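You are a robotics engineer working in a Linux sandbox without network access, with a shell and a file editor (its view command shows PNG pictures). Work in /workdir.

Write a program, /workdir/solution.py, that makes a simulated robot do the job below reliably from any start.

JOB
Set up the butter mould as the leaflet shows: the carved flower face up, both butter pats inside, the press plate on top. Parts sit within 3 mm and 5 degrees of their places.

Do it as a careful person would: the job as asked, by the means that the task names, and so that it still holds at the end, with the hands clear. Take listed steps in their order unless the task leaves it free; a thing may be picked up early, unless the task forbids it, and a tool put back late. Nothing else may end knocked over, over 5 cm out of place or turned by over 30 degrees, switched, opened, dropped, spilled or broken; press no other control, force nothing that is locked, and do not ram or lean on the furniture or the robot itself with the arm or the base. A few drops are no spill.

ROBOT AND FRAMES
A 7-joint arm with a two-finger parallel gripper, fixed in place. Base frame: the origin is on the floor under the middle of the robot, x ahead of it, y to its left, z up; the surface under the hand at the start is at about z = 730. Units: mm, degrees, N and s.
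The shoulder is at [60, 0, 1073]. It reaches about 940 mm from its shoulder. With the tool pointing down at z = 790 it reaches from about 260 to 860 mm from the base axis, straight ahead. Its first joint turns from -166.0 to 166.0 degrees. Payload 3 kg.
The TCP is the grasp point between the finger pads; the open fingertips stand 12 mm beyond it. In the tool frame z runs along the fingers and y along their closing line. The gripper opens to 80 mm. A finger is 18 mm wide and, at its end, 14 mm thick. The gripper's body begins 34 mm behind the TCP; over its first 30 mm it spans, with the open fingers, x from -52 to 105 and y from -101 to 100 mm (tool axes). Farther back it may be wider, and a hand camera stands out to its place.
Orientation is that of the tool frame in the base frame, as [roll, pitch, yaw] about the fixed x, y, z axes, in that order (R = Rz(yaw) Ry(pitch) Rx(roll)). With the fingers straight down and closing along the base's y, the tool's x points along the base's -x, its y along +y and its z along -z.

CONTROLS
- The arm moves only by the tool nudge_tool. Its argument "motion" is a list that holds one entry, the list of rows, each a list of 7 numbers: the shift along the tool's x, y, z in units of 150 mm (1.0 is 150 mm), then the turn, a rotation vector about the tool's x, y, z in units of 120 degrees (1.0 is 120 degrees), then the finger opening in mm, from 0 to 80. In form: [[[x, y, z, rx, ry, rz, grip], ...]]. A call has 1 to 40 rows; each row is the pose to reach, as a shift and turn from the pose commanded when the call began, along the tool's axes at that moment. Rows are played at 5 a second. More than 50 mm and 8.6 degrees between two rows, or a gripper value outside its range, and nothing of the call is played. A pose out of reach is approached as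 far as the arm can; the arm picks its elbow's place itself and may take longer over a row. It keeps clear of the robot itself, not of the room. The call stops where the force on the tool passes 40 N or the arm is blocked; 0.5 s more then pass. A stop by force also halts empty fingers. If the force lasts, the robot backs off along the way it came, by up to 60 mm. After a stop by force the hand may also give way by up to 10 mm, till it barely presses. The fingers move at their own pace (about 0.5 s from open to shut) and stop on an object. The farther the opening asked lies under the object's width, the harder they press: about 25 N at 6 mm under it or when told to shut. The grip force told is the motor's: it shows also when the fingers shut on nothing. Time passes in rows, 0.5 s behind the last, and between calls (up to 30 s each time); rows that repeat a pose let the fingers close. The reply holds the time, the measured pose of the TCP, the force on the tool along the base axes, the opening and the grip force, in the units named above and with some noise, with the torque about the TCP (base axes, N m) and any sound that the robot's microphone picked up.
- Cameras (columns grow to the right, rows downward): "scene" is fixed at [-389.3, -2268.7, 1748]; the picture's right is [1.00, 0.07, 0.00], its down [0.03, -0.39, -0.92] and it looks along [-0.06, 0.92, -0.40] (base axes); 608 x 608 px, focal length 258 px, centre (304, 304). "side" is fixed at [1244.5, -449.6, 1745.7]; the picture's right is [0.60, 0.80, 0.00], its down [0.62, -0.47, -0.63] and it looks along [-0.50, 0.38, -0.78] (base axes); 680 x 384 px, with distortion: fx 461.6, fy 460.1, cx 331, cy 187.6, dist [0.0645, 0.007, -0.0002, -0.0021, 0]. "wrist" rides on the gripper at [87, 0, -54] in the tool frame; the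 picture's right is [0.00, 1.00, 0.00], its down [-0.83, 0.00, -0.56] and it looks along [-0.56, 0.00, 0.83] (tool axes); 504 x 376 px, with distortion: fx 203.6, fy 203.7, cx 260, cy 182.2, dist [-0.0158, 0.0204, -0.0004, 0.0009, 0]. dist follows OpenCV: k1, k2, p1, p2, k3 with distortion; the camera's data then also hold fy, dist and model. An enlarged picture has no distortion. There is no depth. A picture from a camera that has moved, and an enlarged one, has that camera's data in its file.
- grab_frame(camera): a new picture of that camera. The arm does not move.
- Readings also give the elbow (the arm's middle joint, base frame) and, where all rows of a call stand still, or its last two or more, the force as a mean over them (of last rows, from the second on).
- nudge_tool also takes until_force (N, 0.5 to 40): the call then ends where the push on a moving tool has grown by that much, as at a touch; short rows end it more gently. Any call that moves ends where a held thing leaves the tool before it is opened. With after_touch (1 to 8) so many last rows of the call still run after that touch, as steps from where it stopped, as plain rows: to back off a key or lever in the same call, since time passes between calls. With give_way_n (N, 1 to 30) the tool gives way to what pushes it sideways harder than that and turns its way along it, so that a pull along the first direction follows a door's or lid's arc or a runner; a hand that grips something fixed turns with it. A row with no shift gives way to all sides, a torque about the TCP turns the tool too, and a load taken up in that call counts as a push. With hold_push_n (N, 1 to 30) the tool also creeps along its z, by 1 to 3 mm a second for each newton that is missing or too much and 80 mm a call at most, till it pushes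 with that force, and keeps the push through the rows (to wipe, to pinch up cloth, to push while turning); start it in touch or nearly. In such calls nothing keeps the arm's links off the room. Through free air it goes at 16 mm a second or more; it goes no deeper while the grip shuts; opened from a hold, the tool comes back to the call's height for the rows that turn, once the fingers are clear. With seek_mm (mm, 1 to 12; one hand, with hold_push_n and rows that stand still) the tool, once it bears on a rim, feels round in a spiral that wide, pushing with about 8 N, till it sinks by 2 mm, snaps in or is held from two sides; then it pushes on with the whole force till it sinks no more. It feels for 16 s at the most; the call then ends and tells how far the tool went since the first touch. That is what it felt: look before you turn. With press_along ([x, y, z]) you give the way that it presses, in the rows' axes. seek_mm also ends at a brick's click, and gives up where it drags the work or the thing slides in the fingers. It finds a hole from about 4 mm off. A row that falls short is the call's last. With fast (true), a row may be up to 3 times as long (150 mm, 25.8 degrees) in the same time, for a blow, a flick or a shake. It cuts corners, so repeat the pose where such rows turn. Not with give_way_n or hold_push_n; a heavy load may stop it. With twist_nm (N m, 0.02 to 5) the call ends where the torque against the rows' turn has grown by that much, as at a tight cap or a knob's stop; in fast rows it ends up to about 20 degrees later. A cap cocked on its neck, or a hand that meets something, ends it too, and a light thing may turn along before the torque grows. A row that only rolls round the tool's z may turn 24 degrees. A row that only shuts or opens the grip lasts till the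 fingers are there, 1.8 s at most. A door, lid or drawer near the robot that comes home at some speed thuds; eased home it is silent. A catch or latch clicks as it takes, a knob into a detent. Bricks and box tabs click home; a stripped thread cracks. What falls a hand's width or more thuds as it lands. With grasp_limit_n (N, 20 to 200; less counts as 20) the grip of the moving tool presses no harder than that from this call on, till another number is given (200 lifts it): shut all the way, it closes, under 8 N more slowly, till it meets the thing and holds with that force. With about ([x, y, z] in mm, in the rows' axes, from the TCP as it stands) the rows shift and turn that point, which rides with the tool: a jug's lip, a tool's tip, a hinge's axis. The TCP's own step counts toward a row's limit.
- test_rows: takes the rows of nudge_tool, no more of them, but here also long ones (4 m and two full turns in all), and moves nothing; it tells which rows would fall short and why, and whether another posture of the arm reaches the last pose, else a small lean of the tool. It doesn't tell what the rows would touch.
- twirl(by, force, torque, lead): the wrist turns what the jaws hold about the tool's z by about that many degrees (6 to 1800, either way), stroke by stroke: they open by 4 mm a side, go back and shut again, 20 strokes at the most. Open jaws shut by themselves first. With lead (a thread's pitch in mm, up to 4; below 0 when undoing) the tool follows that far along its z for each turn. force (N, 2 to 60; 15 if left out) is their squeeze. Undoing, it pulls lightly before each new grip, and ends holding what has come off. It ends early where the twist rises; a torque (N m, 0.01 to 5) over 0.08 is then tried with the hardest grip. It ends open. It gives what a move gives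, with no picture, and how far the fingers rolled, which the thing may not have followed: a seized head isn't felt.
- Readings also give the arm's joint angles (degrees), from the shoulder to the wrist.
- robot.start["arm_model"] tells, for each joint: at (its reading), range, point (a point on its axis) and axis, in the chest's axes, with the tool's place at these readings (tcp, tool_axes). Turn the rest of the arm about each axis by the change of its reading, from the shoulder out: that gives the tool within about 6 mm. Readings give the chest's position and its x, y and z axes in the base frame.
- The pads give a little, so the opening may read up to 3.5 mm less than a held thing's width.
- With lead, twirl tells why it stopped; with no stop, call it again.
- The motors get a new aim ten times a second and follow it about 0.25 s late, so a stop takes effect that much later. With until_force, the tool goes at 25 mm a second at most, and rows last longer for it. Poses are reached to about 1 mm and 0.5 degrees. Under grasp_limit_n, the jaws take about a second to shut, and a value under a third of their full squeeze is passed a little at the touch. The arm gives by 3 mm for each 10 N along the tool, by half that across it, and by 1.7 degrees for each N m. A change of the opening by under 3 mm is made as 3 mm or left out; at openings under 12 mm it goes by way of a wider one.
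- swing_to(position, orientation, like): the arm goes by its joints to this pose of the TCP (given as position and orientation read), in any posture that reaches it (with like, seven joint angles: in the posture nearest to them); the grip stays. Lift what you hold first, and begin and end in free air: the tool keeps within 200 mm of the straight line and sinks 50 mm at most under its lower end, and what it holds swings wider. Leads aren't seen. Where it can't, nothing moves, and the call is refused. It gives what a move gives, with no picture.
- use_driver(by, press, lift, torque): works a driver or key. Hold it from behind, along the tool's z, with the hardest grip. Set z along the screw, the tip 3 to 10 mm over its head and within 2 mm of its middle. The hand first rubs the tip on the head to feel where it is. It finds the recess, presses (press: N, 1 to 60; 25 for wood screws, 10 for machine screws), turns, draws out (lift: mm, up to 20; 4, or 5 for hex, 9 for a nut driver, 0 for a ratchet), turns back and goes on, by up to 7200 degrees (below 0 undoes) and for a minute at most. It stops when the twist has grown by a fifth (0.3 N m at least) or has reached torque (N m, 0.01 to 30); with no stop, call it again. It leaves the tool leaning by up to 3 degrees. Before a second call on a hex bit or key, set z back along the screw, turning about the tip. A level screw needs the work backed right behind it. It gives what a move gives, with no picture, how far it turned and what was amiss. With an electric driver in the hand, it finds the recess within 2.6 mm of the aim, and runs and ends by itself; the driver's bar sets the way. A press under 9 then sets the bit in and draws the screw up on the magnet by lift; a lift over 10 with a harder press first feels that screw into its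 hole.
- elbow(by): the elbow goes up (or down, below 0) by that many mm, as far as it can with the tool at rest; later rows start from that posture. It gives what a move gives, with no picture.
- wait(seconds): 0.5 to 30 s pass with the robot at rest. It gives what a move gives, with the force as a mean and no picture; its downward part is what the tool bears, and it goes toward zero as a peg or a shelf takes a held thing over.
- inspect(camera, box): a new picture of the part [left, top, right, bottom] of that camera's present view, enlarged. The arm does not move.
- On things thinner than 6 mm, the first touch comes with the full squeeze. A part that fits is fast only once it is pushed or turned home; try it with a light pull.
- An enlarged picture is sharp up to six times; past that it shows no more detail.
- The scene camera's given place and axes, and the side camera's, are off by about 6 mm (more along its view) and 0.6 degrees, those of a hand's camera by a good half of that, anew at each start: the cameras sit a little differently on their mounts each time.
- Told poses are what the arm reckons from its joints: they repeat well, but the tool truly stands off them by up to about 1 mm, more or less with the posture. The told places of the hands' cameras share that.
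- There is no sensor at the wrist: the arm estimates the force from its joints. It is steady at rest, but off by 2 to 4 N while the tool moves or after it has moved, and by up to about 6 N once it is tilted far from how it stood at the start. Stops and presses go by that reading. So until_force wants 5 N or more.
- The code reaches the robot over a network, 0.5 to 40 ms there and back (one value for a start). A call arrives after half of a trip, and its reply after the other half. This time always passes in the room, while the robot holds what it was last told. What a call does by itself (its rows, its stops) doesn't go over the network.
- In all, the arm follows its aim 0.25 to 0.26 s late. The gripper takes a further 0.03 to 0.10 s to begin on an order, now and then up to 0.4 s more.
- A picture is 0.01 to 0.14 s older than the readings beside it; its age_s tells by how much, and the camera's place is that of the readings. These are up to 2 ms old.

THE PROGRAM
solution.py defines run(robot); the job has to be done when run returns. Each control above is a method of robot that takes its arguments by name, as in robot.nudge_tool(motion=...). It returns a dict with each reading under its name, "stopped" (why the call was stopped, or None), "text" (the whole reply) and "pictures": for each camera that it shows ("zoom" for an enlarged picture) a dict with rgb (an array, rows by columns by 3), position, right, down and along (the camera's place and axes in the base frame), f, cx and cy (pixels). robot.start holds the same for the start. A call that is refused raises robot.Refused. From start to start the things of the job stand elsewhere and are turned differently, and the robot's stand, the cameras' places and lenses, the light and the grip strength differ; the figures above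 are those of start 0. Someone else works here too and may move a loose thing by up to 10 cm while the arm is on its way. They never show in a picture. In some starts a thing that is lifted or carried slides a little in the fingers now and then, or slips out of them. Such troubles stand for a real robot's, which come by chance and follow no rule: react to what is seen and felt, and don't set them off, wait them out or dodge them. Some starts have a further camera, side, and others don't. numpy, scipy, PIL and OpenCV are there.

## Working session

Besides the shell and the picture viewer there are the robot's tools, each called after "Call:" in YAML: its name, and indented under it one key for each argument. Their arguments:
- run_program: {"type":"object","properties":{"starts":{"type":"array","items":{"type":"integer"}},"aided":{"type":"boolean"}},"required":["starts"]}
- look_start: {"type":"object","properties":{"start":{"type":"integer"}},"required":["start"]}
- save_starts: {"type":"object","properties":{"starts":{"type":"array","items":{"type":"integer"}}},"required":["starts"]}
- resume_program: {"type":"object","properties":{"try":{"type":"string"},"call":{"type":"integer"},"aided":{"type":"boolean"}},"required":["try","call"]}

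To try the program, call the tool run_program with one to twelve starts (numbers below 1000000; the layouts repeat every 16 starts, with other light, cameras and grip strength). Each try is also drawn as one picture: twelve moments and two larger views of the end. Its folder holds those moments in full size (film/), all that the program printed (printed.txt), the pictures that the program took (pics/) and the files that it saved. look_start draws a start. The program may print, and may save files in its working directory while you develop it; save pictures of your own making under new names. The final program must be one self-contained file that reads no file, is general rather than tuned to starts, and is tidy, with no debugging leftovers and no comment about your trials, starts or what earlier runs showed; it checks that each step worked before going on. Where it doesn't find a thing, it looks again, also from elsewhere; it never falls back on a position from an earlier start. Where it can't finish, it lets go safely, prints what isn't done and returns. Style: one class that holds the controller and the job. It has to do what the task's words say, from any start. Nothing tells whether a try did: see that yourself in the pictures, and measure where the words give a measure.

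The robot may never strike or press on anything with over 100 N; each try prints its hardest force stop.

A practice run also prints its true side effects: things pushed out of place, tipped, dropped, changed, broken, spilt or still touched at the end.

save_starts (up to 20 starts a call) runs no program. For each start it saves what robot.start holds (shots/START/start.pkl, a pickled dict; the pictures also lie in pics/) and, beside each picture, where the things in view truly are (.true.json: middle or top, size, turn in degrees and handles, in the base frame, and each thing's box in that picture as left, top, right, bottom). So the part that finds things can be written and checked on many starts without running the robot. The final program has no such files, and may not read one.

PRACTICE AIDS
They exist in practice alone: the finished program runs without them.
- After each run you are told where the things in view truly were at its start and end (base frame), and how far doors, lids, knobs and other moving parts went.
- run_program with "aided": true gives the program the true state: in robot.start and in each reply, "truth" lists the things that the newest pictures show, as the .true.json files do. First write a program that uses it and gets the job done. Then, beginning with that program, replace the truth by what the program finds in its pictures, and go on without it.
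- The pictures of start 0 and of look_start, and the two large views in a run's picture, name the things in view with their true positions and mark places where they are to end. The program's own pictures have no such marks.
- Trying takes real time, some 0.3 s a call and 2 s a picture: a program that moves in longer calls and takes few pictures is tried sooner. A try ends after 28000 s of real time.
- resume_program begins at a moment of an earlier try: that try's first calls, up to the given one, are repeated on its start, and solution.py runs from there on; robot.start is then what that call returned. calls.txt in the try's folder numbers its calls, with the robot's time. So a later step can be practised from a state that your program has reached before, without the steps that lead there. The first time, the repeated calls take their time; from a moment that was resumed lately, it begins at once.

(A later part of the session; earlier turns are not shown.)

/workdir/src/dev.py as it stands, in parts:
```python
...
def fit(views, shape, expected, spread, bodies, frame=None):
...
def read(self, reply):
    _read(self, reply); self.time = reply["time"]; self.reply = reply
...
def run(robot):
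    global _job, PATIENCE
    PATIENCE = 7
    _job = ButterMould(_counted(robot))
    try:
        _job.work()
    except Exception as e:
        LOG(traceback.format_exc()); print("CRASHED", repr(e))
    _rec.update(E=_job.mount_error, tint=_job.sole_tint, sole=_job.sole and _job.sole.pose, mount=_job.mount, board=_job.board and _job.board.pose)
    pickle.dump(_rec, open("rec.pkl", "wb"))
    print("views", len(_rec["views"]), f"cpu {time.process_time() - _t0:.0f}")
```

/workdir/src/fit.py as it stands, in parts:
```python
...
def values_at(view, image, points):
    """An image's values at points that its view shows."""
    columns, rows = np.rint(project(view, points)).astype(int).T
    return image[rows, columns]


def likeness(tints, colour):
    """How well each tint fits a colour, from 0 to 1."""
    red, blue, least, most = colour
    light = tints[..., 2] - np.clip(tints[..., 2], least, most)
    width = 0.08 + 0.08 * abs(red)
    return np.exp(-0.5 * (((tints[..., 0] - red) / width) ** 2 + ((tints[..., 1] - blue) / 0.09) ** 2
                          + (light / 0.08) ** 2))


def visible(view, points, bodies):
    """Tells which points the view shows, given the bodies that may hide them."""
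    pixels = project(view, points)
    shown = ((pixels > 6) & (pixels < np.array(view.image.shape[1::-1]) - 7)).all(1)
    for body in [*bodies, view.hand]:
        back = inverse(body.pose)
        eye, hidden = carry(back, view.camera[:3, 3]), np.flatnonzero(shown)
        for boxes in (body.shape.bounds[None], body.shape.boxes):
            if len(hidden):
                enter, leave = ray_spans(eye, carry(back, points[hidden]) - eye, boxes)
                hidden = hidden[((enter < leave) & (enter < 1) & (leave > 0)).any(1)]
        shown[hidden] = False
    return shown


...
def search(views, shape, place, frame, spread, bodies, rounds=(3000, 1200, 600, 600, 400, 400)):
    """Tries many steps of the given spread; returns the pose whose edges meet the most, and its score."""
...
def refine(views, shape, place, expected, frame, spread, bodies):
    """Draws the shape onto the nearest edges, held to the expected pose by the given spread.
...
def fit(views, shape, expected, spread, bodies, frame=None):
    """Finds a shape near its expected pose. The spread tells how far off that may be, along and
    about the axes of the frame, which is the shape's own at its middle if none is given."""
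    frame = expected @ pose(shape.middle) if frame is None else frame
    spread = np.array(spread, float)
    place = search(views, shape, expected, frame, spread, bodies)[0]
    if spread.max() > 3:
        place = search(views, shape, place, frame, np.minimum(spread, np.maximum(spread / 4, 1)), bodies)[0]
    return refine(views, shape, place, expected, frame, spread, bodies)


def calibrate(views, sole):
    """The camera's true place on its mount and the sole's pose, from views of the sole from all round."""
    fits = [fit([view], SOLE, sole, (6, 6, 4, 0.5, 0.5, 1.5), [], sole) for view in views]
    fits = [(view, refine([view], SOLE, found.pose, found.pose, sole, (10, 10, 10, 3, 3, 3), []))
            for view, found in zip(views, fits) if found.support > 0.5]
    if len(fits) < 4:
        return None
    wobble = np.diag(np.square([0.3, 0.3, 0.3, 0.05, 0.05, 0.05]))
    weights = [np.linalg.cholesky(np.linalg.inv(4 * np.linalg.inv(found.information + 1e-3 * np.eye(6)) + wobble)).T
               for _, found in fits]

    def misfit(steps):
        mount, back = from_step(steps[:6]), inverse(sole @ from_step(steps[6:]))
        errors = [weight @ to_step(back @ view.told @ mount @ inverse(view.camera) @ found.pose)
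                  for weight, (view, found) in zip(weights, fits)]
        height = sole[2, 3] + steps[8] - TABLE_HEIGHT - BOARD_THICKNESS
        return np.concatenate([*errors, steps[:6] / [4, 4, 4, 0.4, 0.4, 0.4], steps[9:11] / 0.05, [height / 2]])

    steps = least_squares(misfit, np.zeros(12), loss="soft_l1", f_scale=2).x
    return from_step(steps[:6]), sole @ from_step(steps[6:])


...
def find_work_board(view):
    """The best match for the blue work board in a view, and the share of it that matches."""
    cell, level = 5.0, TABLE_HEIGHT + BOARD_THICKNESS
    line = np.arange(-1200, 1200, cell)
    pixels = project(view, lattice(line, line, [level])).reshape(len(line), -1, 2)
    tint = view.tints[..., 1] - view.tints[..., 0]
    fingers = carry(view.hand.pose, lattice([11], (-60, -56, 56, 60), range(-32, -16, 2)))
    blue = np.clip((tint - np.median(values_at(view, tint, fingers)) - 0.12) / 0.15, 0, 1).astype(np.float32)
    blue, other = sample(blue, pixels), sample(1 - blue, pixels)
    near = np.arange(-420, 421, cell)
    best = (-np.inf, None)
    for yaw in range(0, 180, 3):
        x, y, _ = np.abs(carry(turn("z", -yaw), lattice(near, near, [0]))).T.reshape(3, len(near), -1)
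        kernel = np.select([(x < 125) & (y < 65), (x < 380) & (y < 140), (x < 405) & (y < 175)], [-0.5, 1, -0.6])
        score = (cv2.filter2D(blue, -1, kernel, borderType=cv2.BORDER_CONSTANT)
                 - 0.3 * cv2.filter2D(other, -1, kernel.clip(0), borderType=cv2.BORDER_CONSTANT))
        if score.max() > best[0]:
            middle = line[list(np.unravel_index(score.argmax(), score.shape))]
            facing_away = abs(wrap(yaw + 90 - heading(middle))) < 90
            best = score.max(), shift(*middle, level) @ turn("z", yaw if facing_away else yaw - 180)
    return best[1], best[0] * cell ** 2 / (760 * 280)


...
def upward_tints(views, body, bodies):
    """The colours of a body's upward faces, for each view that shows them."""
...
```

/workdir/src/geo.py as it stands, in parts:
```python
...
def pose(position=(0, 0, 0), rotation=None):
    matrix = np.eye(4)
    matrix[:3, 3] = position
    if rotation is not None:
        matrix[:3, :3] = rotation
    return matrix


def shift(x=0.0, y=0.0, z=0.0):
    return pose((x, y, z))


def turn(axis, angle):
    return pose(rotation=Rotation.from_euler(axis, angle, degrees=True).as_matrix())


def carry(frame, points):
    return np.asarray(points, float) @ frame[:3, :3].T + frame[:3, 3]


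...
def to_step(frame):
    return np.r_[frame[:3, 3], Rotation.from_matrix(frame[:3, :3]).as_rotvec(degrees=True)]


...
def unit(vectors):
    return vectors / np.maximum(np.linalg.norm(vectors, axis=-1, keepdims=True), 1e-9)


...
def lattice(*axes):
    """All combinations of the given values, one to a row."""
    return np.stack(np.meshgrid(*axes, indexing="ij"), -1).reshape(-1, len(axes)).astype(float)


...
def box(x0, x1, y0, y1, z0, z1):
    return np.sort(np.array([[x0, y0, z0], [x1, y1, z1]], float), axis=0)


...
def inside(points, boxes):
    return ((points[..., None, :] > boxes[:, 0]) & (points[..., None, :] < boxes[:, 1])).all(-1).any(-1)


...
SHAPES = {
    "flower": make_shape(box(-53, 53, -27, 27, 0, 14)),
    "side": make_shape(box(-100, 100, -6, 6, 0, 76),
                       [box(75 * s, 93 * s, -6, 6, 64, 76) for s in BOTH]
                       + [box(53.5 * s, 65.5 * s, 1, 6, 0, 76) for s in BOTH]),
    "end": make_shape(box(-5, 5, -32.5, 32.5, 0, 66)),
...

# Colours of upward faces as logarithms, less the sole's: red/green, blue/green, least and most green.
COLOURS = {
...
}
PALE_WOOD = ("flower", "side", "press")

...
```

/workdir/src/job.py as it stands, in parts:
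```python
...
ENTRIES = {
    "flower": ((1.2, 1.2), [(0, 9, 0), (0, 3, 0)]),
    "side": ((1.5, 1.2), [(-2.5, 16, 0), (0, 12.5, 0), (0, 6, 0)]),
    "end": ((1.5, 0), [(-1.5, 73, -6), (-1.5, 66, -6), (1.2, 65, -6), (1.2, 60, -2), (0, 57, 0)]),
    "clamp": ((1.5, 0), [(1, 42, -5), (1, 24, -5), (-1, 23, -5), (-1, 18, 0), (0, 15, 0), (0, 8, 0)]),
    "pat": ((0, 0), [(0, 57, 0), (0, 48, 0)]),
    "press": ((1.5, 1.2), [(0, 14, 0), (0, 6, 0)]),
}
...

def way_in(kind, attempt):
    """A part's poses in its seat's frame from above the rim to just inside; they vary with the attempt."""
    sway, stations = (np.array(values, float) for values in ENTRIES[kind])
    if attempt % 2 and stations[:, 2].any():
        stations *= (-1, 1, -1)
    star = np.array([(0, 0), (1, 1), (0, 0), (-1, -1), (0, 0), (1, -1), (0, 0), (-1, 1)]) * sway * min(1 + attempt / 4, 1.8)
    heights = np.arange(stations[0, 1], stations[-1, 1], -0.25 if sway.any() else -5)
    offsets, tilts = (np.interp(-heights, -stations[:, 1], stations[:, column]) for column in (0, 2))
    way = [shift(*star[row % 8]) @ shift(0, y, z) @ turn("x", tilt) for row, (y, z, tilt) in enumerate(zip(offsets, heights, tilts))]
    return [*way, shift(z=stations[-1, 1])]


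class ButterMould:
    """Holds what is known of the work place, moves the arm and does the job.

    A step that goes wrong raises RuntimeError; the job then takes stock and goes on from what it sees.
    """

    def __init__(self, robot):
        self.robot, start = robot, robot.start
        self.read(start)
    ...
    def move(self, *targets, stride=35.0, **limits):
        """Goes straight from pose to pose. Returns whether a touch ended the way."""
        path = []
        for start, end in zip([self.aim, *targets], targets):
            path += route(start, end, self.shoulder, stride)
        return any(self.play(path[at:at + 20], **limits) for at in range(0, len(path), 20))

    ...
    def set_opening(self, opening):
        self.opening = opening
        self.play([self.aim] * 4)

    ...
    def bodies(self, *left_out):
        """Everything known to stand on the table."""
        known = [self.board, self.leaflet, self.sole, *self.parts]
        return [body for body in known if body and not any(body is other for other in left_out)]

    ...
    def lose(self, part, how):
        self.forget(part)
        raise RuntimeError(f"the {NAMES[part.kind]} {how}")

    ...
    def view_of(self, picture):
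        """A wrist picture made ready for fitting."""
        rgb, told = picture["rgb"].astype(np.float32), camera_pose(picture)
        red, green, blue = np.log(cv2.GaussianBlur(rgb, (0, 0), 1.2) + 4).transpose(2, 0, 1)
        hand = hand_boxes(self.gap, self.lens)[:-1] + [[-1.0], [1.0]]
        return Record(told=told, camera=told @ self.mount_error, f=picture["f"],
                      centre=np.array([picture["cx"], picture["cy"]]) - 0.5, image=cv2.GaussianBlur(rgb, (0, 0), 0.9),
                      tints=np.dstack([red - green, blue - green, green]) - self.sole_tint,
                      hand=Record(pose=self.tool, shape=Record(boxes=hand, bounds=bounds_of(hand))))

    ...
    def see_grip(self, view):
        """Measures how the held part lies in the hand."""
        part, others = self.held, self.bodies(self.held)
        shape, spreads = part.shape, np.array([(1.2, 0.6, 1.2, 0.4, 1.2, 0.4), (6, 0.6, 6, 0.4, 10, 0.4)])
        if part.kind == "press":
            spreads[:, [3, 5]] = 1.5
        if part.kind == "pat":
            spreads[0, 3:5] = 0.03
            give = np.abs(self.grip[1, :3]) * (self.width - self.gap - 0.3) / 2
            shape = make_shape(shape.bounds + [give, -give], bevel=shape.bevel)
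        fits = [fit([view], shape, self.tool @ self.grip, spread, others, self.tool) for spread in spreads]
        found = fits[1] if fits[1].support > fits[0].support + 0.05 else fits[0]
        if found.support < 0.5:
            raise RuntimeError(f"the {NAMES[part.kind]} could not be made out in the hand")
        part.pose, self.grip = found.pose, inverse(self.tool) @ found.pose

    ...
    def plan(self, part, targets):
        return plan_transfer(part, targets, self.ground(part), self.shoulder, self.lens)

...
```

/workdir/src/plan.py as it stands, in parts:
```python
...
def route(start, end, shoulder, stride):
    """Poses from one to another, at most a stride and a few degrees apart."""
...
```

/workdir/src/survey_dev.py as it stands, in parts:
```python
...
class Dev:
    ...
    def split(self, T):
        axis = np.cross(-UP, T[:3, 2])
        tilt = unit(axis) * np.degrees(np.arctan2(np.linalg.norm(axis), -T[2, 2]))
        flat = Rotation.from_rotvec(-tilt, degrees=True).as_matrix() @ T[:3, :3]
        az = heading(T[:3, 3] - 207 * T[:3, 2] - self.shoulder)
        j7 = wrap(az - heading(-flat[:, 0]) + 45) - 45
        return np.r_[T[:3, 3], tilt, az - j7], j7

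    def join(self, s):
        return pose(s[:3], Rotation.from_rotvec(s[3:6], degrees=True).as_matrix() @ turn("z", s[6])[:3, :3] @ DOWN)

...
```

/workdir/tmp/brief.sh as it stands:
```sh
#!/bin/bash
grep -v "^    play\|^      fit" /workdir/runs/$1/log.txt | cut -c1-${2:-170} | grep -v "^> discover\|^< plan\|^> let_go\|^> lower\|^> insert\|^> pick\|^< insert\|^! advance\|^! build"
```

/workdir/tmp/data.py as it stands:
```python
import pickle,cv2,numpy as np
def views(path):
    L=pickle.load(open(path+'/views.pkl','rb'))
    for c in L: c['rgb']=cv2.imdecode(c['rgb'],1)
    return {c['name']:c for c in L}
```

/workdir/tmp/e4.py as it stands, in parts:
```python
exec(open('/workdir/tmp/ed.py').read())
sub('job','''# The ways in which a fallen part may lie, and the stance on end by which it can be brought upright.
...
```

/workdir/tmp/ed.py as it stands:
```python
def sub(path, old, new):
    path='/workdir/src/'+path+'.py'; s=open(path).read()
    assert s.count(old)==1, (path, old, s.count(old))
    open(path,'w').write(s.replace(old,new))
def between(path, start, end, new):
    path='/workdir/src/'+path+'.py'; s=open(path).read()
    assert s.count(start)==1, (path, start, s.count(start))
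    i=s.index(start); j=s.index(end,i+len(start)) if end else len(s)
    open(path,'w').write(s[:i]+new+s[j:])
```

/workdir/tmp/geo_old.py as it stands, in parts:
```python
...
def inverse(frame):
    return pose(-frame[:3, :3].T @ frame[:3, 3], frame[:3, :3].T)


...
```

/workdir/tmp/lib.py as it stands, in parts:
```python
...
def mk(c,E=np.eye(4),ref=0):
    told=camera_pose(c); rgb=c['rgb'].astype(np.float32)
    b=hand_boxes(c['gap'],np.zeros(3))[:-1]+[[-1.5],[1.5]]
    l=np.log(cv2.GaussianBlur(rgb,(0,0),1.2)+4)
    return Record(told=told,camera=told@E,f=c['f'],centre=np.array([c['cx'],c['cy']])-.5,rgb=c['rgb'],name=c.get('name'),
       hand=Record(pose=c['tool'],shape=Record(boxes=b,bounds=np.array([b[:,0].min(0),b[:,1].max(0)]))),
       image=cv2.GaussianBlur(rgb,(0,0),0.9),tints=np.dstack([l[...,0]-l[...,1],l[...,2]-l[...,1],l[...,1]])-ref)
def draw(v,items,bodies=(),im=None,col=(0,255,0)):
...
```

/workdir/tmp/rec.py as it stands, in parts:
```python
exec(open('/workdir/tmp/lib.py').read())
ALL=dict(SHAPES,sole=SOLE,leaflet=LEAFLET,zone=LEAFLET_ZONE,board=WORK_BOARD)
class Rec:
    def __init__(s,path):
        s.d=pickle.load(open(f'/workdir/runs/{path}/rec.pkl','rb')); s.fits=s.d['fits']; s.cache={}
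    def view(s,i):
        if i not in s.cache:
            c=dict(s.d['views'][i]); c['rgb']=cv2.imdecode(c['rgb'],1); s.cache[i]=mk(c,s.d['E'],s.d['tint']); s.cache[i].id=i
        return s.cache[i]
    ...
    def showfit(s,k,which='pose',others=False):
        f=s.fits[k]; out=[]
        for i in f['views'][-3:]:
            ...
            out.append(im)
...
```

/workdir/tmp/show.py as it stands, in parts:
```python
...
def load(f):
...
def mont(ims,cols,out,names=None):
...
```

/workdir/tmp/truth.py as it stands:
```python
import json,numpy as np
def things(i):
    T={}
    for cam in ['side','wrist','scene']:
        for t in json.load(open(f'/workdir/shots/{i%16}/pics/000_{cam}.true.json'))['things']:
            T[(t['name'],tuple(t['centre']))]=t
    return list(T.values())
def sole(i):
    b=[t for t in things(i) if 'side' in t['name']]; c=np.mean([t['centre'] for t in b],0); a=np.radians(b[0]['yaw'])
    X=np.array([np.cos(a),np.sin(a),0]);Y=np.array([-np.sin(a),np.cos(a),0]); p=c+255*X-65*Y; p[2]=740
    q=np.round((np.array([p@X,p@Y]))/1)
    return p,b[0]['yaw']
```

```bash
cd /workdir && export OMP_NUM_THREADS=1 && cat > tmp/e5.py <<'EOF'
exec(open('/workdir/tmp/ed.py').read())
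between('fit','''    place = search(views, shape, expected, frame, spread, bodies)[0]
''','def calibrate(','''    places = [search(views, shape, expected, frame, spread, bodies)[0]]
    if spread.max() > 3:
        narrow = np.minimum(spread, np.maximum(spread / 4, 1))
        places = [search(views, shape, place, frame, narrow, bodies)[0] for place in (*places, expected)]
    fits = [refine(views, shape, place, expected, frame, spread, bodies) for place in places]
    return max(fits, key=lambda found: (found.support - 0.3 * found.error) * min(found.points, 50))


''')
sub('job','spreads[0, 3:5] = 0.03','spreads[0] = 4, 0.6, 4, 0.03, 0.03, 0.4')
between('job','def way_in(','class ButterMould','''def way_in(kind, attempt):
    """A part's poses in its seat's frame from above the rim to just inside, with a sway that dies out.

    Later attempts sway wider and lead with the other end in turn.
    """
    sway, stations = (np.array(values, float) for values in ENTRIES[kind])
    if attempt % 2 and stations[:, 2].any():
        stations *= (-1, 1, -1)
    star = np.array([(0, 0), (1, 1), (0, 0), (-1, -1), (0, 0), (1, -1), (0, 0), (-1, 1)]) * min(1 + attempt / 4, 1.8)
    heights = np.arange(stations[0, 1], stations[-1, 1], -0.25 if sway.any() else -5)
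    offsets, tilts = (np.interp(-heights, -stations[:, 1], stations[:, column]) for column in (0, 2))
    sways = np.resize(star, (len(heights), 2)) * sway * np.minimum((heights - stations[-1, 1]) / 2.5, 1)[:, None]
    way = [shift(x, y + offset, z) @ turn("x", tilt) for (x, y), offset, z, tilt in zip(sways, offsets, heights, tilts)]
    return [*way, shift(z=stations[-1, 1])]


''')
sub('job','[(0, 14, 0), (0, 6, 0)]','[(0, 14, 0), (0, 4, 0)]')
EOF
python3 tmp/e5.py; cat >> src/dev.py <<'EOF'
# forced drops, for practising the recovery
DROPS = {}
_cross = ButterMould.cross
def cross(self, target):
    if not self.held or self.held.kind not in DROPS or _dropped.get(self.held.kind):
        return _cross(self, target)
    rng = np.random.default_rng(int(abs(self.shoulder.sum() * 1e3 + self.robot.start["pictures"]["wrist"]["f"] * 1e3 + self.sole.pose[0, 3] * 100)) + len(_dropped))
    _dropped[self.held.kind] = True
    if rng.random() > DROPS[self.held.kind]:
        return _cross(self, target)
    way = route(self.aim, target, self.shoulder, 12)
    mid = way[int(rng.uniform(0.25, 0.9) * len(way))]
    _cross(self, shift(z=max(target[2, 3] - mid[2, 3], 0)) @ mid)
    self.move(self.aim @ turn("x", rng.uniform(-18, 18)) @ turn("y", rng.uniform(-8, 8)))
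    part, self.held = self.held, None
    self.set_opening(80.0)
    self.lose(part, "was dropped for practice")
_dropped = {}
ButterMould.cross = cross
EOF
cat > build.sh <<'EOF'
#!/bin/bash
cd /workdir; cat src/geo.py src/fit.py src/plan.py src/job.py > solution.py
[ "$1" = final ] || cat src/dev.py >> solution.py
[ "$1" = drop ] && echo "DROPS = $2" >> solution.py
python3 -c "import ast;ast.parse(open('solution.py').read())"
EOF
sed -i 's/    PATIENCE = 7/    PATIENCE = 9/' src/dev.py; ./build.sh drop "dict(end=1, clamp=1)"; python3 - <<'EOF'
exec(open('/workdir/tmp/rec.py').read().split("if __name__")[0])
r=Rec('024_start14'); f=r.fits[84]
b=fit([r.view(17)],SHAPES['flower'],f['expected'],f['spread'],r.bodies(84),f['frame']); print(b.support,to_step(inverse(f['expected'])@b.pose))
exec(open('/workdir/src/job.py').read())
print(np.array([to_step(w)[:3] for w in way_in('press',0)[-12:]]).T)
EOF
```

```text
0.9906740884514564 [ 0.71 -0.67  0.5   0.3   0.04 -0.11]
[[ 1.5   0.   -1.35  0.    1.05  0.   -0.75  0.    0.45  0.   -0.15  0.  ]
 [-1.2   0.    1.08  0.    0.84  0.   -0.6   0.   -0.36  0.    0.12  0.  ]
 [ 6.75  6.5   6.25  6.    5.75  5.5   5.25  5.    4.75  4.5   4.25  4.  ]]
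```

Call:
run_program:
  starts: [16,17,19,22]

```text
start 16: the program ran to its end; ended at 1128 s after 427 calls; force stops 0; side effects: none; picture: runs/025_start16/film.png
truly, at the start (base frame, mm): carved flower plate middle [855.0, -140.0, 747.0], turned 170.0 degrees; grooved side board middle [787.0, 295.0, 780.0], turned -90.0 degrees; dark end board middle [685.0, 358.0, 775.0], turned -90.0 degrees; red clamp middle [591.0, -194.0, 756.0], turned 22.0 degrees; butter pat middle [663.0, -246.0, 761.0], turned -107.0 degrees; grooved side board middle [843.0, 295.0, 780.0], turned -90.0 degrees; dark end board middle [685.0, 302.0, 775.0], turned -90.0 degrees; red clamp middle [669.0, -343.0, 761.0], turned -132.0 degrees; butter pat middle [750.0, -144.0, 761.0], turned -141.0 degrees; knobbed press plate middle [824.0, -301.0, 767.0], turned -14.0 degrees
truly, at the end (base frame, mm): carved flower plate middle [750.0, 41.0, 777.0], turned -90.0 degrees; grooved side board middle [716.0, 39.0, 798.0], turned -90.0 degrees; dark end board middle [750.0, -19.0, 803.0], turned -90.0 degrees; red clamp middle [591.0, -194.0, 756.0], turned 22.0 degrees; butter pat middle [663.0, -246.0, 761.0], turned -107.0 degrees; grooved side board middle [784.0, 40.0, 798.0], turned 90.0 degrees; dark end board middle [730.0, 199.0, 745.0], turned 10.0 degrees; red clamp middle [669.0, -343.0, 761.0], turned -132.0 degrees; butter pat middle [750.0, -144.0, 761.0], turned -141.0 degrees; knobbed press plate middle [824.0, -301.0, 767.0], turned -14.0 degrees; butter mould leaflet middle [1034.0, 20.0, 863.0], turned -90.0 degrees; butter mould sole middle [750.0, 40.0, 758.0], turned -90.0 degrees; blue work board middle [760.0, 40.0, 743.0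], turned -90.0 degrees; breakfast tray middle [585.0, -250.0, 580.0], turned -90.0 degrees
Setback: the end board was dropped for practice.
Setback: the end board is no longer where it was.
Setback: the end board is no longer where it was.
Setback: a end board was not found.
Setback: the end board is no longer where it was.
Setback: the end board is no longer where it was.
Setback: the end board is no longer where it was.
Setback: the end board is no longer where it was.
Setback: the end board is no longer where it was.
Not done: end board, clamp, butter pat, press plate
views 116 cpu 762

start 17: the program ran to its end; ended at 919 s after 388 calls; force stops 0; side effects: none; picture: runs/025_start17/film.png
truly, at the start (base frame, mm): carved flower plate middle [647.0, 470.0, 747.0], turned -45.0 degrees; grooved side board middle [277.0, 765.0, 780.0], turned -45.0 degrees; dark end board middle [160.0, 738.0, 775.0], turned -45.0 degrees; red clamp middle [527.0, 257.0, 761.0], turned -111.0 degrees; butter pat middle [513.0, 377.0, 761.0], turned 130.0 degrees; grooved side board middle [316.0, 805.0, 780.0], turned -45.0 degrees; dark end board middle [200.0, 698.0, 775.0], turned -45.0 degrees; red clamp middle [717.0, 297.0, 761.0], turned 119.0 degrees; butter pat middle [558.0, 441.0, 761.0], turned -109.0 degrees; knobbed press plate middle [783.0, 399.0, 767.0], turned 167.0 degrees; butter mould sole middle [431.0, 559.0, 758.0], turned -45.0 degrees; blue work board middle [438.0, 566.0, 743.0], turned -45.0 degrees; breakfast tray middle [520.0, 237.0, 580.0], turned -45.0 degrees
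truly, at the end (base frame, mm): carved flower plate middle [429.0, 558.0, 777.0], turned 135.0 degrees; grooved side board middle [63.0, 531.0, 768.0], turned -90.0 degrees; dark end board middle [425.0, 559.0, 789.0], turned -157.0 degrees; red clamp middle [527.0, 257.0, 761.0], turned -111.0 degrees; butter pat middle [513.0, 377.0, 761.0], turned 130.0 degrees; grooved side board middle [536.0, 115.0, 768.0], turned 0.0 degrees; dark end board middle [200.0, 698.0, 775.0], turned -45.0 degrees; red clamp middle [717.0, 297.0, 761.0], turned 119.0 degrees; butter pat middle [558.0, 441.0, 761.0], turned -109.0 degrees; knobbed press plate middle [783.0, 399.0, 767.0], turned 167.0 degrees; butter mould sole middle [429.0, 557.0, 758.0], turned -45.0 degrees; blue work board middle [438.0, 566.0, 743.0], turned -45.0 degrees; butter mould leaflet middle [655.0, 735.0, 863.0], turned -46.0 degrees
Setback: the end board was dropped for practice.
Setback: the hand met something on its way to the side board.
Setback: the hand met something on its way to the side board.
Setback: there is no way to take the flower plate.
Setback: the hand met something on its way to the flower plate.
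Setback: the hand met something on its way to the flower plate.
Setback: the hand met something on its way to the flower plate.
Setback: the flower plate is no longer where it was.
Setback: the hand met something on its way to the flower plate.
Not done: flower plate, side board, end board, clamp, butter pat, press plate
views 101 cpu 403

start 19: the program ran to its end; ended at 1043 s after 408 calls; force stops 0; side effects: none; picture: runs/025_start19/film.png
truly, at the start (base frame, mm): carved flower plate middle [682.0, 435.0, 747.0], turned -45.0 degrees; grooved side board middle [313.0, 730.0, 780.0], turned -45.0 degrees; dark end board middle [196.0, 702.0, 775.0], turned -45.0 degrees; red clamp middle [588.0, 320.0, 766.0], turned 40.0 degrees; butter pat middle [498.0, 266.0, 751.0], turned -145.0 degrees; grooved side board middle [352.0, 769.0, 780.0], turned -45.0 degrees; dark end board middle [235.0, 663.0, 775.0], turned -45.0 degrees; red clamp middle [679.0, 240.0, 766.0], turned -45.0 degrees; butter pat middle [626.0, 371.0, 761.0], turned -45.0 degrees; knobbed press plate middle [817.0, 378.0, 767.0], turned -49.0 degrees; breakfast tray middle [555.0, 202.0, 580.0], turned -45.0 degrees
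truly, at the end (base frame, mm): carved flower plate middle [466.0, 524.0, 777.0], turned 135.0 degrees; grooved side board middle [443.0, 499.0, 798.0], turned -45.0 degrees; red clamp middle [588.0, 320.0, 766.0], turned 40.0 degrees; butter pat middle [498.0, 266.0, 751.0], turned -145.0 degrees; grooved side board middle [491.0, 547.0, 798.0], turned 135.0 degrees; dark end board middle [508.0, 481.0, 803.0], turned -45.0 degrees; red clamp middle [679.0, 240.0, 766.0], turned -45.0 degrees; butter pat middle [626.0, 371.0, 761.0], turned -45.0 degrees; knobbed press plate middle [817.0, 378.0, 767.0], turned -49.0 degrees; blue work board middle [474.0, 530.0, 743.0], turned -45.0 degrees; butter mould sole middle [467.0, 523.0, 758.0], turned -45.0 degrees; blue t-shirt middle [154.0, 982.0, 762.0], its own corners (two of the hem, then the upper outer ends) [[137.0, 964.0, 737.0], [168.0, 975.0, 732.0], [256.0, 966.0, 731.0], [88.0, 1042.0, 731.0]], the middle of its top edge [164.0, 1034.0, 731.0], 20% lying open; butter mould leaflet middle [651.0, 713.0, 863.0], turned -44.0 degrees; checked napkin middle [17.0, 862.0, 752.0], its own corners [[-68.0, 884.0, 746.0], [0.0, 767.0, 730.0], [145.0, 842.0, 730.0], [58.0, 944.0, 730.0]], 29% lying open
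Setback: the end board was dropped for practice.
Setback: the end board is no longer where it was.
Setback: there is no way to take the end board.
Setback: the end board is no longer where it was.
Setback: the fingers missed the end board.
Setback: the end board is no longer where it was.
Setback: the end board is no longer where it was.
Setback: the end board is no longer where it was.
Setback: the end board is no longer where it was.
Not done: end board, clamp, butter pat, press plate
views 109 cpu 608

start 22: the program ran to its end; ended at 1046 s after 450 calls; force stops 0; side effects: none; picture: runs/025_start22/film.png
truly, at the start (base frame, mm): carved flower plate middle [728.0, -14.0, 747.0], turned 89.0 degrees; grooved side board middle [687.0, 445.0, 780.0], turned -90.0 degrees; dark end board middle [585.0, 508.0, 775.0], turned -90.0 degrees; red clamp middle [535.0, -106.0, 761.0], turned 117.0 degrees; butter pat middle [568.0, -20.0, 761.0], turned 11.0 degrees; grooved side board middle [743.0, 445.0, 780.0], turned -90.0 degrees; dark end board middle [585.0, 452.0, 775.0], turned -90.0 degrees; red clamp middle [620.0, -142.0, 766.0], turned -2.0 degrees; butter pat middle [655.0, -30.0, 761.0], turned -90.0 degrees; knobbed press plate middle [713.0, -195.0, 767.0], turned 61.0 degrees; butter mould sole middle [650.0, 190.0, 758.0], turned -90.0 degrees; blue work board middle [660.0, 190.0, 743.0], turned -90.0 degrees
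truly, at the end (base frame, mm): carved flower plate middle [650.0, 191.0, 777.0], turned 90.0 degrees; grooved side board middle [611.0, 191.0, 798.0], turned -90.0 degrees; dark end board middle [651.0, 200.0, 818.0], turned -90.0 degrees; red clamp middle [535.0, -106.0, 761.0], turned 117.0 degrees; butter pat middle [568.0, -20.0, 761.0], turned 11.0 degrees; grooved side board middle [694.0, 189.0, 800.0], turned 90.0 degrees; dark end board middle [585.0, 452.0, 775.0], turned -90.0 degrees; red clamp middle [620.0, -142.0, 766.0], turned -2.0 degrees; butter pat middle [655.0, -30.0, 761.0], turned -90.0 degrees; knobbed press plate middle [713.0, -195.0, 767.0], turned 61.0 degrees; butter mould sole middle [650.0, 190.0, 758.0], turned -90.0 degrees; blue work board middle [660.0, 190.0, 743.0], turned -90.0 degrees; butter mould leaflet middle [933.0, 95.0, 863.0], turned -92.0 degrees; breakfast tray middle [485.0, -100.0, 580.0], turned -90.0 degrees
Setback: the end board was dropped for practice.
Setback: the hand met something on its way to the side board.
Setback: the hand met something on its way to the side board.
Setback: the hand met something on its way to the side board.
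Setback: the hand met something on its way to the side board.
Setback: the hand met something on its way to the side board.
Setback: the hand met something on its way to the side board.
Setback: the hand met something on its way to the side board.
Setback: the hand met something on its way to the side board.
Not done: flower plate, side board, end board, clamp, butter pat, press plate
views 116 cpu 789
```

```bash
cd /workdir && for s in 16 19; do echo == $s; tmp/brief.sh 025_start$s 150 | awk '/> advance end/,0' | grep -v "^   \(pat\|clamp\|press\|flower\|side\)\|misfit\|free_hand\|^> build\|see_work\|^< survey" | head -42; done
```

```text
== 16
> advance end t=257 call=135 cpu=46
< pick gap=10.0 at [685.23 300.32 741.78  -0.01   0.   -90.46]
! insert: RuntimeError('the end board was dropped for practice')
> check_mould t=278 call=145 cpu=48
> survey  t=292 call=155 cpu=50
< discover True [-125.78  -20.08    4.7   127.19    0.88 -127.01] s=0.96 c=0.87
   end [-317.75  -66.03    2.01    0.28    0.11    0.16] seat=None racked=True
   end [-125.78  -20.08    4.7   127.19    0.88 -127.01] seat=None racked=False
> advance end t=311 call=166 cpu=56
< pick gap=10.0 at [685.86 356.54 741.78  -0.01   0.   -90.5 ]
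< lower True [59.45  1.91 27.92  0.03  0.18  1.34]
> check_placed end 0 t=364 call=188 cpu=59
> advance end t=368 call=192 cpu=60
> make_way end t=368 call=192 cpu=60
> carry_aside end  t=368 call=192 cpu=60
! pick: RuntimeError('the end board is no longer where it was')
! carry_aside: RuntimeError('the end board is no longer where it was')
! make_way: RuntimeError('the end board is no longer where it was')
> check_mould t=385 call=197 cpu=64
> survey  t=403 call=208 cpu=66
< discover True [-125.89  129.49   23.1   -82.51  -69.54   57.33] s=0.66 c=0.48
   end [59.5  0.  30.   0.  -0.   0. ] seat=0 racked=False
   end [-125.89  129.49   23.1   -82.51  -69.54   57.33] seat=None racked=False
> advance end t=421 call=219 cpu=111
> make_way end t=421 call=219 cpu=111
> carry_aside end  t=421 call=219 cpu=111
< carry_aside False
> carry_aside end  t=421 call=219 cpu=112
! pick: RuntimeError('the end board is no longer where it was')
! carry_aside: RuntimeError('the end board is no longer where it was')
! make_way: RuntimeError('the end board is no longer where it was')
> check_mould t=458 call=223 cpu=139
> survey  t=476 call=233 cpu=141
< discover False
< discover False
< discover False
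< discover False
< discover False
< discover False
   end [59.5  0.  30.   0.  -0.   0. ] seat=0 racked=False
> advance end t=729 call=296 cpu=418
> check_mould t=729 call=296 cpu=418
== 19
> advance end t=261 call=141 cpu=41
< pick gap=10.0 at [195.4  701.6  741.46  -0.02  -0.04 -45.25]
! insert: RuntimeError('the end board was dropped for practice')
> check_mould t=282 call=151 cpu=43
> survey  t=296 call=161 cpu=45
< discover True [-175.88  133.32   27.19  -43.2    83.63  -39.74] s=0.93 c=0.79
   end [-261.81  -66.64    1.2     0.07   -0.01    0.7 ] seat=None racked=True
   end [-175.88  133.32   27.19  -43.2    83.63  -39.74] seat=None racked=False
> advance end t=314 call=171 cpu=95
< pick gap=10.0 at [234.85 662.19 741.48  -0.01   0.   -45.02]
< lower True [59.88  1.19 28.76 -0.22  0.1  -0.2 ]
> check_placed end 0 t=390 call=192 cpu=98
> advance end t=393 call=196 cpu=99
> make_way end t=393 call=196 cpu=99
> carry_aside end  t=393 call=196 cpu=99
! pick: RuntimeError('the end board is no longer where it was')
! carry_aside: RuntimeError('the end board is no longer where it was')
! make_way: RuntimeError('the end board is no longer where it was')
> check_mould t=411 call=202 cpu=102
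> survey  t=434 call=214 cpu=105
< discover True [-213.19   78.91    4.99   69.58   62.62  -65.56] s=0.61 c=0.78
   end [59.5 -0.  30.   0.   0.  -0. ] seat=0 racked=False
   end [-213.19   78.91    4.99   69.58   62.62  -65.56] seat=None racked=False
> advance end t=453 call=225 cpu=163
> make_way end t=453 call=225 cpu=163
> carry_aside end  t=453 call=225 cpu=163
< carry_aside False
> carry_aside end  t=453 call=225 cpu=165
< carry_aside False
> slide end t=453 call=225 cpu=184
< slide False [-213.19   78.91    4.99   69.58   62.62  -65.56]
! make_way: RuntimeError('there is no way to take the end board')
> check_mould t=453 call=225 cpu=185
> survey  t=501 call=237 cpu=187
< discover True [-60.38  30.55  78.62  94.38  -3.48   3.28] s=0.60 c=0.70
   end [59.5  0.  30.   0.  -0.   0. ] seat=0 racked=False
   end [-60.38  30.55  78.62  94.38  -3.48   3.28] seat=None racked=False
> advance end t=519 call=247 cpu=242
> make_way end t=519 call=247 cpu=242
> carry_aside end  t=519 call=247 cpu=242
! pick: RuntimeError('the end board is no longer where it was')
! carry_aside: RuntimeError('the end board is no longer where it was')
```

```bash
cd /workdir && export OMP_NUM_THREADS=1; awk '/> carry_aside end  t=368/,/! pick/' runs/025_start16/log.txt | grep -v "^< plan" | cut -c1-170 | sed 's/ str=[0-9]*//' | tail -8;  awk '/> carry_aside end  t=393/,/! pick/' runs/025_start19/log.txt | grep -v "^< plan"| cut -c1-170 | sed 's/ str=[0-9]*//' | tail -8
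```

```text
> carry_aside end  t=368 call=192 cpu=60
> pick end   t=368 call=192 cpu=64
    play 14 [-158.93  -21.47  149.97] err [-0.58  0.49  0.16] gap=79.9 g=0.1 F=[0.4, 1.4, -1.6] J=[36, 58, -14, 63, -34, 88, -54] 
    play 15 u [-158.35  -20.86   64.47] err [ 0.28 -0.01  0.13] gap=79.9 g=0.0 F=[-0.5, 0.6, 0.2] J=[35, 67, -13, 58, -33, 85, -50] 
      fit#187 end v [52] [-124.87  -20.64    3.75  127.18    1.47 -126.74] d [ 0.62  0.21 -0.69 -0.33  0.14 -0.28] s=0.98 e=0.04 n=65
! pick: RuntimeError('the end board is no longer where it was')
> carry_aside end  t=393 call=196 cpu=99
> pick end   t=393 call=196 cpu=102
    play 20 [-47.94  68.72 180.81] err [ 0.01 -0.46  0.12] gap=80.1 g=0.1 F=[1.1, -1.6, -0.5] J=[60, 38, -1, 90, -35, 45, -125] 
    play 15 [-127.69  117.    146.41] err [-0.31 -0.23 -0.42] gap=80.1 g=0.0 F=[0.3, -2.2, -1.0] J=[68, 55, 0, 68, -60, 57, -200] 
    play 6 u [-127.96  117.62  111.81] err [-0.    0.39 -0.34] gap=80.1 g=0.1 F=[0.6, -1.0, -1.3] J=[68, 60, 0, 66, -61, 56, -198] 
      fit#203 end v [53] [-172.77  121.77   29.81  -40.05   86.21  -36.91] d [ 7.49 -8.69  2.8  -0.38  1.32  4.19] s=0.37 e=0.29 n=135
! pick: RuntimeError('the end board is no longer where it was')
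```

```bash
cd /workdir && export OMP_NUM_THREADS=1; grep -a "fit#.* end v .*s=0.9[36]" runs/025_start19/log.txt | grep -a "175\." | cut -c1-150 | head -3; python3 - <<'EOF'
exec(open('/workdir/tmp/rec.py').read().split("if __name__")[0])
a=Rec('025_start16'); ims=a.showfit(187)
f=a.fits[187]; b=Record(shape=SHAPES['end'],pose=f['pose'])
print([ (np.median(t,0),len(t)) for t in upward_tints([a.view(52)],b,a.bodies(187))])
ims.append(a.view(53).rgb if 0 else a.view(56).rgb)
r=Rec('025_start19'); ims+=r.showfit(203,'expected')
k=[i for i,f in enumerate(r.fits) if f['name']=='end' and abs(f['support']-.93)<.006 and len(f['views'])>1 and i>140][0]; print(k,r.fits[k]['views'])
ims+=r.showfit(k)
mont([i[::-1,::-1] for i in ims],2,'/workdir/tmp/a.png')
EOF
```

```text
      fit#166 end v [45, 44, 43] [-175.88  133.32   27.19  -43.2    83.63  -39.74] d [-0.85  6.47  1.31 -2.3   0.73 -0.23] s=0.93 e=0.88 n=141
      fit#168 end v [45, 44, 43] [-175.88  133.32   27.19   96.74   49.97   95.41] d [ 0.85 -6.47  1.31  2.3  -0.73 -0.23] s=0.93 e=0.88 n=141
[(array([ 0.02,  0.06, -0.46], dtype=float32), 100)]
165 [45, 44, 43]
```

View /workdir/tmp/a.png

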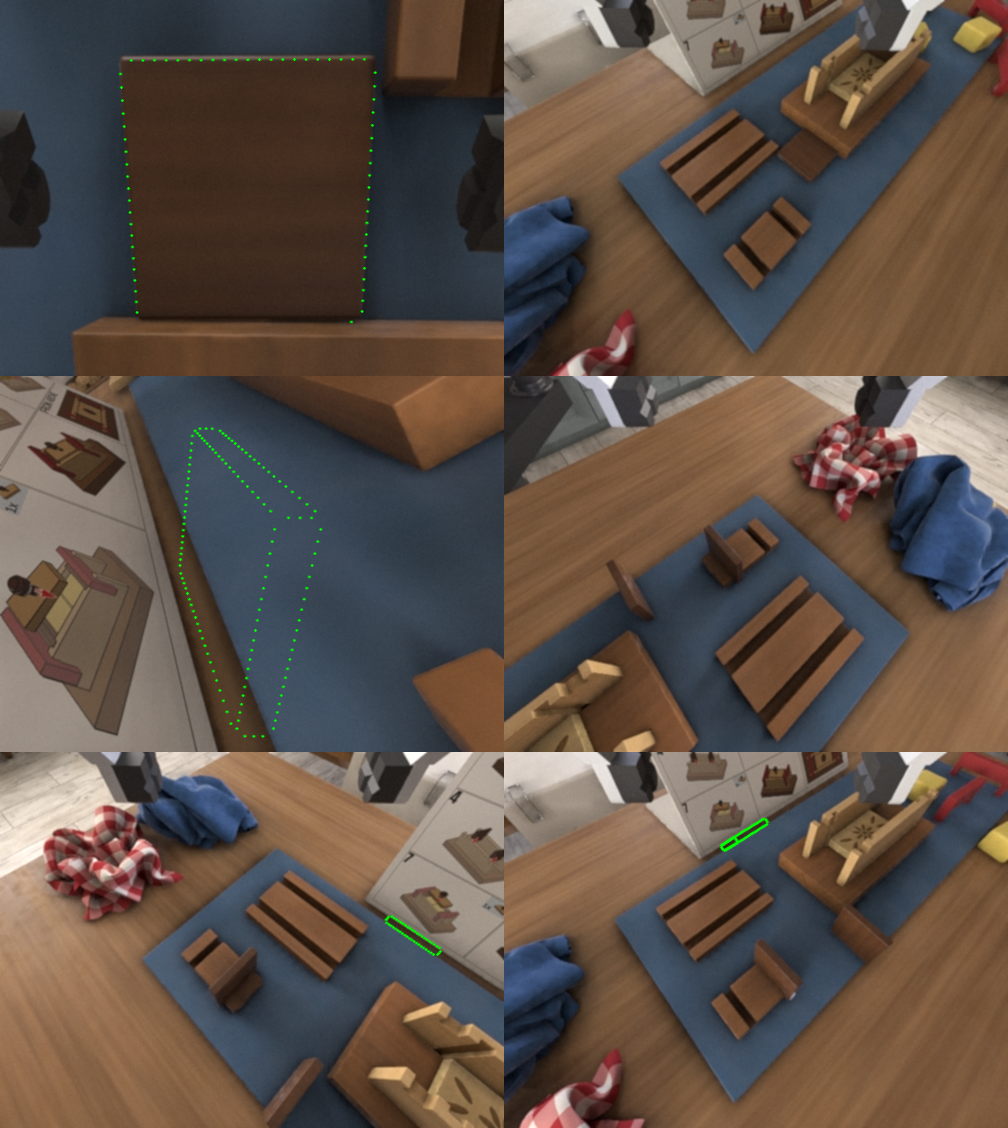

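```bash
cd /workdir && export OMP_NUM_THREADS=1; cat > tmp/t31.py <<'EOF'
exec(open('/workdir/tmp/rec.py').read().split("if __name__")[0])
import collections
D=collections.defaultdict(list)
for run in ['018_start12','018_start18','018_start26','018_start5','023_start11','024_start14','024_start4','023_start8','024_start9','024_start10','024_start2','025_start16','025_start17','025_start19','025_start22']:
    r=Rec(run); done=set()
    for k,f in enumerate(r.fits):
        if f['name'] in SHAPES and f['support']>0.93 and (f['name']!='end' or run[:3]!='025' or run=='025_start16' and f['pose'][2,3]<750 and k<190):
            for i in f['views'][:3]:
                if (i,f['name']) in done: continue
                done.add((i,f['name'])); v=r.view(i); body=Record(shape=SHAPES[f['name']],pose=f['pose']); sh=body.shape
                within = inside(sh.skin - 4 * sh.normals, sh.boxes + [[0.5], [-0.5]])
                P=carry(body.pose,(sh.skin+.3*sh.normals)[within]); N=sh.normals[within]@body.pose[:3,:3].T
                ok=visible(v,P,[*r.bodies(k),body])&((unit(v.camera[:3,3]-P)*N).sum(1)>.25)
                for nm,m in(('up',N[:,2]>.6),('wall',N[:,2]<=.6)):
                    if (ok&m).sum()>8: D[f['name'],nm].append(np.median(values_at(v,v.tints,P[ok&m]),0))
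            if len(r.cache)>20: r.cache.clear()
    for k,f in enumerate(r.fits):
        if f['name']=='board':
            for i in f['views'][:3]:
                v=r.view(i); B=f['pose']
                for nm,P in(('mat',lattice(range(-180,-130,5),range(-120,120,10),[.3])),('table',lattice(range(-200,100,10),range(-250,-170,10),[-9.7])),('rack',lattice(range(-320,-190,10),range(40,70,5),[16.3])),('sole',lattice(range(-110,110,10),range(-25,10,5),[30.3]))):
                    P=carry(B,P); ok=visible(v,P,[])
                    if ok.sum()>8: D[nm,'up'].append(np.median(values_at(v,v.tints,P[ok]),0))
pickle.dump(dict(D),open('/workdir/tmp/col.pkl','wb'))
for k in sorted(D):
    a=np.array(D[k]); q=np.percentile(np.c_[a,a[:,0]+a[:,1],a[:,1]-a[:,0]],[3,50,97],axis=0)
    print('%-7s%-5s%4d'%(*k,len(a)),' | '.join('%s %5.2f %5.2f %5.2f'%(n,*q[:,j]) for j,n in enumerate(('r','b','g','r+b','b-r'))))
EOF
python3 tmp/t31.py
```

```text
clamp  up    284 r  0.23  0.57  0.68 | b  0.34  0.37  0.41 | g -0.71 -0.48  0.03 | r+b  0.60  0.93  1.05 | b-r -0.33 -0.20  0.14
clamp  wall  200 r  0.52  0.69  0.79 | b  0.13  0.33  0.44 | g -1.50 -0.83 -0.34 | r+b  0.72  1.03  1.15 | b-r -0.53 -0.37 -0.11
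end    up    145 r -0.10 -0.05 -0.01 | b  0.10  0.14  0.21 | g -0.60 -0.30 -0.12 | r+b  0.08  0.10  0.12 | b-r  0.12  0.19  0.32
end    wall  162 r -0.10  0.07  0.10 | b -0.32 -0.06  0.21 | g -1.27 -0.73 -0.54 | r+b -0.37  0.02  0.19 | b-r -0.23 -0.12  0.25
flower up    179 r -0.27 -0.20 -0.18 | b -0.01  0.04  0.23 | g  0.51  0.68  0.92 | r+b -0.19 -0.16 -0.03 | b-r  0.18  0.24  0.49
flower wall  125 r -0.23 -0.16 -0.07 | b -0.14  0.01  0.15 | g -0.67 -0.15  0.48 | r+b -0.24 -0.16  0.04 | b-r -0.06  0.16  0.39
mat    up     45 r -0.53 -0.46 -0.13 | b  0.01  0.47  0.53 | g -0.42 -0.18 -0.04 | r+b -0.12 -0.00  0.07 | b-r  0.15  0.93  1.05
pat    up    286 r -0.37 -0.21 -0.19 | b -0.29 -0.26 -0.18 | g  0.47  0.76  0.92 | r+b -0.61 -0.48 -0.40 | b-r -0.09 -0.05  0.13
pat    wall  164 r -0.25 -0.20 -0.12 | b -0.40 -0.28 -0.14 | g -0.25  0.30  0.90 | r+b -0.54 -0.47 -0.35 | b-r -0.28 -0.08  0.08
press  up     94 r -0.19 -0.14 -0.12 | b  0.01  0.04  0.10 | g  0.11  0.45  0.65 | r+b -0.18 -0.09 -0.06 | b-r  0.14  0.18  0.26
press  wall   62 r -0.20 -0.11  0.07 | b -0.05  0.02  0.09 | g -0.93 -0.00  0.31 | r+b -0.13 -0.09  0.06 | b-r -0.06  0.14  0.30
rack   up     30 r -0.11 -0.09 -0.07 | b -0.01 -0.00  0.03 | g -0.08  0.06  0.17 | r+b -0.11 -0.10 -0.07 | b-r  0.07  0.09  0.13
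side   up    571 r -0.23 -0.14 -0.10 | b -0.02  0.03  0.22 | g  0.19  0.50  0.74 | r+b -0.13 -0.11 -0.01 | b-r  0.09  0.17  0.44
side   wall  330 r -0.10 -0.06  0.03 | b -0.20 -0.05  0.01 | g -1.35 -0.09  0.20 | r+b -0.21 -0.12 -0.02 | b-r -0.22 -0.01  0.09
sole   up     45 r -0.01 -0.00  0.01 | b -0.02  0.00  0.01 | g -0.23 -0.04  0.03 | r+b -0.01 -0.00  0.01 | b-r -0.03  0.01  0.02
table  up     16 r -0.08 -0.07 -0.05 | b  0.00  0.04  0.05 | g  0.01  0.09  0.19 | r+b -0.05 -0.04 -0.03 | b-r  0.06  0.11  0.13
```

```bash
cd /workdir && export OMP_NUM_THREADS=1; cat > tmp/e6.py <<'EOF'
exec(open('/workdir/tmp/ed.py').read())
between('geo','# Colours of upward faces','PALE_WOOD','''# The range of tints of each thing's lit faces, less the sole's. Tints are differences of logarithms: hue (red and
# blue against green, which neither shade nor glare changes), paleness (blue against red) and light (green).
COLOURS = {
    "flower": box(-0.19, -0.06, 0.16, 0.5, 0.35, 1.1),
    "side": box(-0.14, -0.04, 0.1, 0.45, 0.3, 1.1),
    "end": box(0.08, 0.18, -0.15, 0.35, -1.1, 0.2),
    "clamp": box(0.6, 1.15, -0.5, 0.2, -1.3, 0.1),
    "pat": box(-0.6, -0.38, -0.25, 0.15, 0.3, 1.2),
    "press": box(-0.16, -0.06, 0.12, 0.4, 0.25, 1.0),
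    "knob": box(0.05, 0.2, 0.0, 0.4, -1.2, 0.1),
}
''')
between('fit','    red, blue, least, most = colour','def visible(','''    return np.exp(-0.5 * np.square((tints - np.clip(tints, *colour)) / (0.03, 0.06, 0.08)).sum(-1)).astype(np.float32)


''')
sub('fit','tint = view.tints[..., 1] - view.tints[..., 0]','tint = view.tints[..., 1]')
sub('job','np.dstack([red - green, blue - green, green])','np.dstack([red + blue - 2 * green, blue - red, green])')
EOF
python3 tmp/e6.py
python3 - <<'EOF'
s=open('/workdir/tmp/lib.py').read()
s=s.replace("tints=np.dstack([l[...,0]-l[...,1],l[...,2]-l[...,1],l[...,1]])-ref)","tints=np.dstack([l[...,0]+l[...,2]-2*l[...,1],l[...,2]-l[...,0],l[...,1]])-np.float32(ref))")
open('/workdir/tmp/lib.py','w').write(s)
s=open('/workdir/tmp/rec.py').read()
s=s.replace("s.cache={}","s.cache={}\n        if int(path[:3])<=25: t=s.d['tint']; s.d['tint']=np.float32([t[0]+t[1],t[1]-t[0],t[2]])")
open('/workdir/tmp/rec.py','w').write(s)
EOF
for s in 16 17 19 22; do awk '/dropped for practice/,0' runs/025_start$s/log.txt | grep -a "mould v" | head -1 | cut -c1-60; done
cat > tmp/t32.py <<'EOF'
exec(open('/workdir/tmp/rec.py').read().split("if __name__")[0])
ims=[]
for run,i in zip(sys.argv[2::2],sys.argv[3::2]):
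    v=Rec(run).view(int(i)); l=likeness(v.tints,COLOURS[sys.argv[1]])[...,None]
    ims+=[v.rgb,(v.rgb*.35+l*[0,165,0]).astype(np.uint8)]
mont([cv2.resize(i[::-1,::-1],None,fx=.75,fy=.75,interpolation=cv2.INTER_AREA) for i in ims],4,'/workdir/tmp/a.png')
EOF
python3 tmp/t32.py end 025_start16 44 025_start19 43 025_start17 41 025_start17 44 025_start22 41 025_start22 44
```

```text
      fit#141 mould v [39, 40, 41] d [ 0.23  0.19  0.09 -0.2
      fit#117 mould v [39, 40, 41] d [ 0.15 -0.45  0.61 -0.0
      fit#121 mould v [40, 41, 42] d [ 0.62  0.02  0.61 -0.1
      fit#120 mould v [39, 40, 41] d [ 0.61  0.16  0.68  0.0
```

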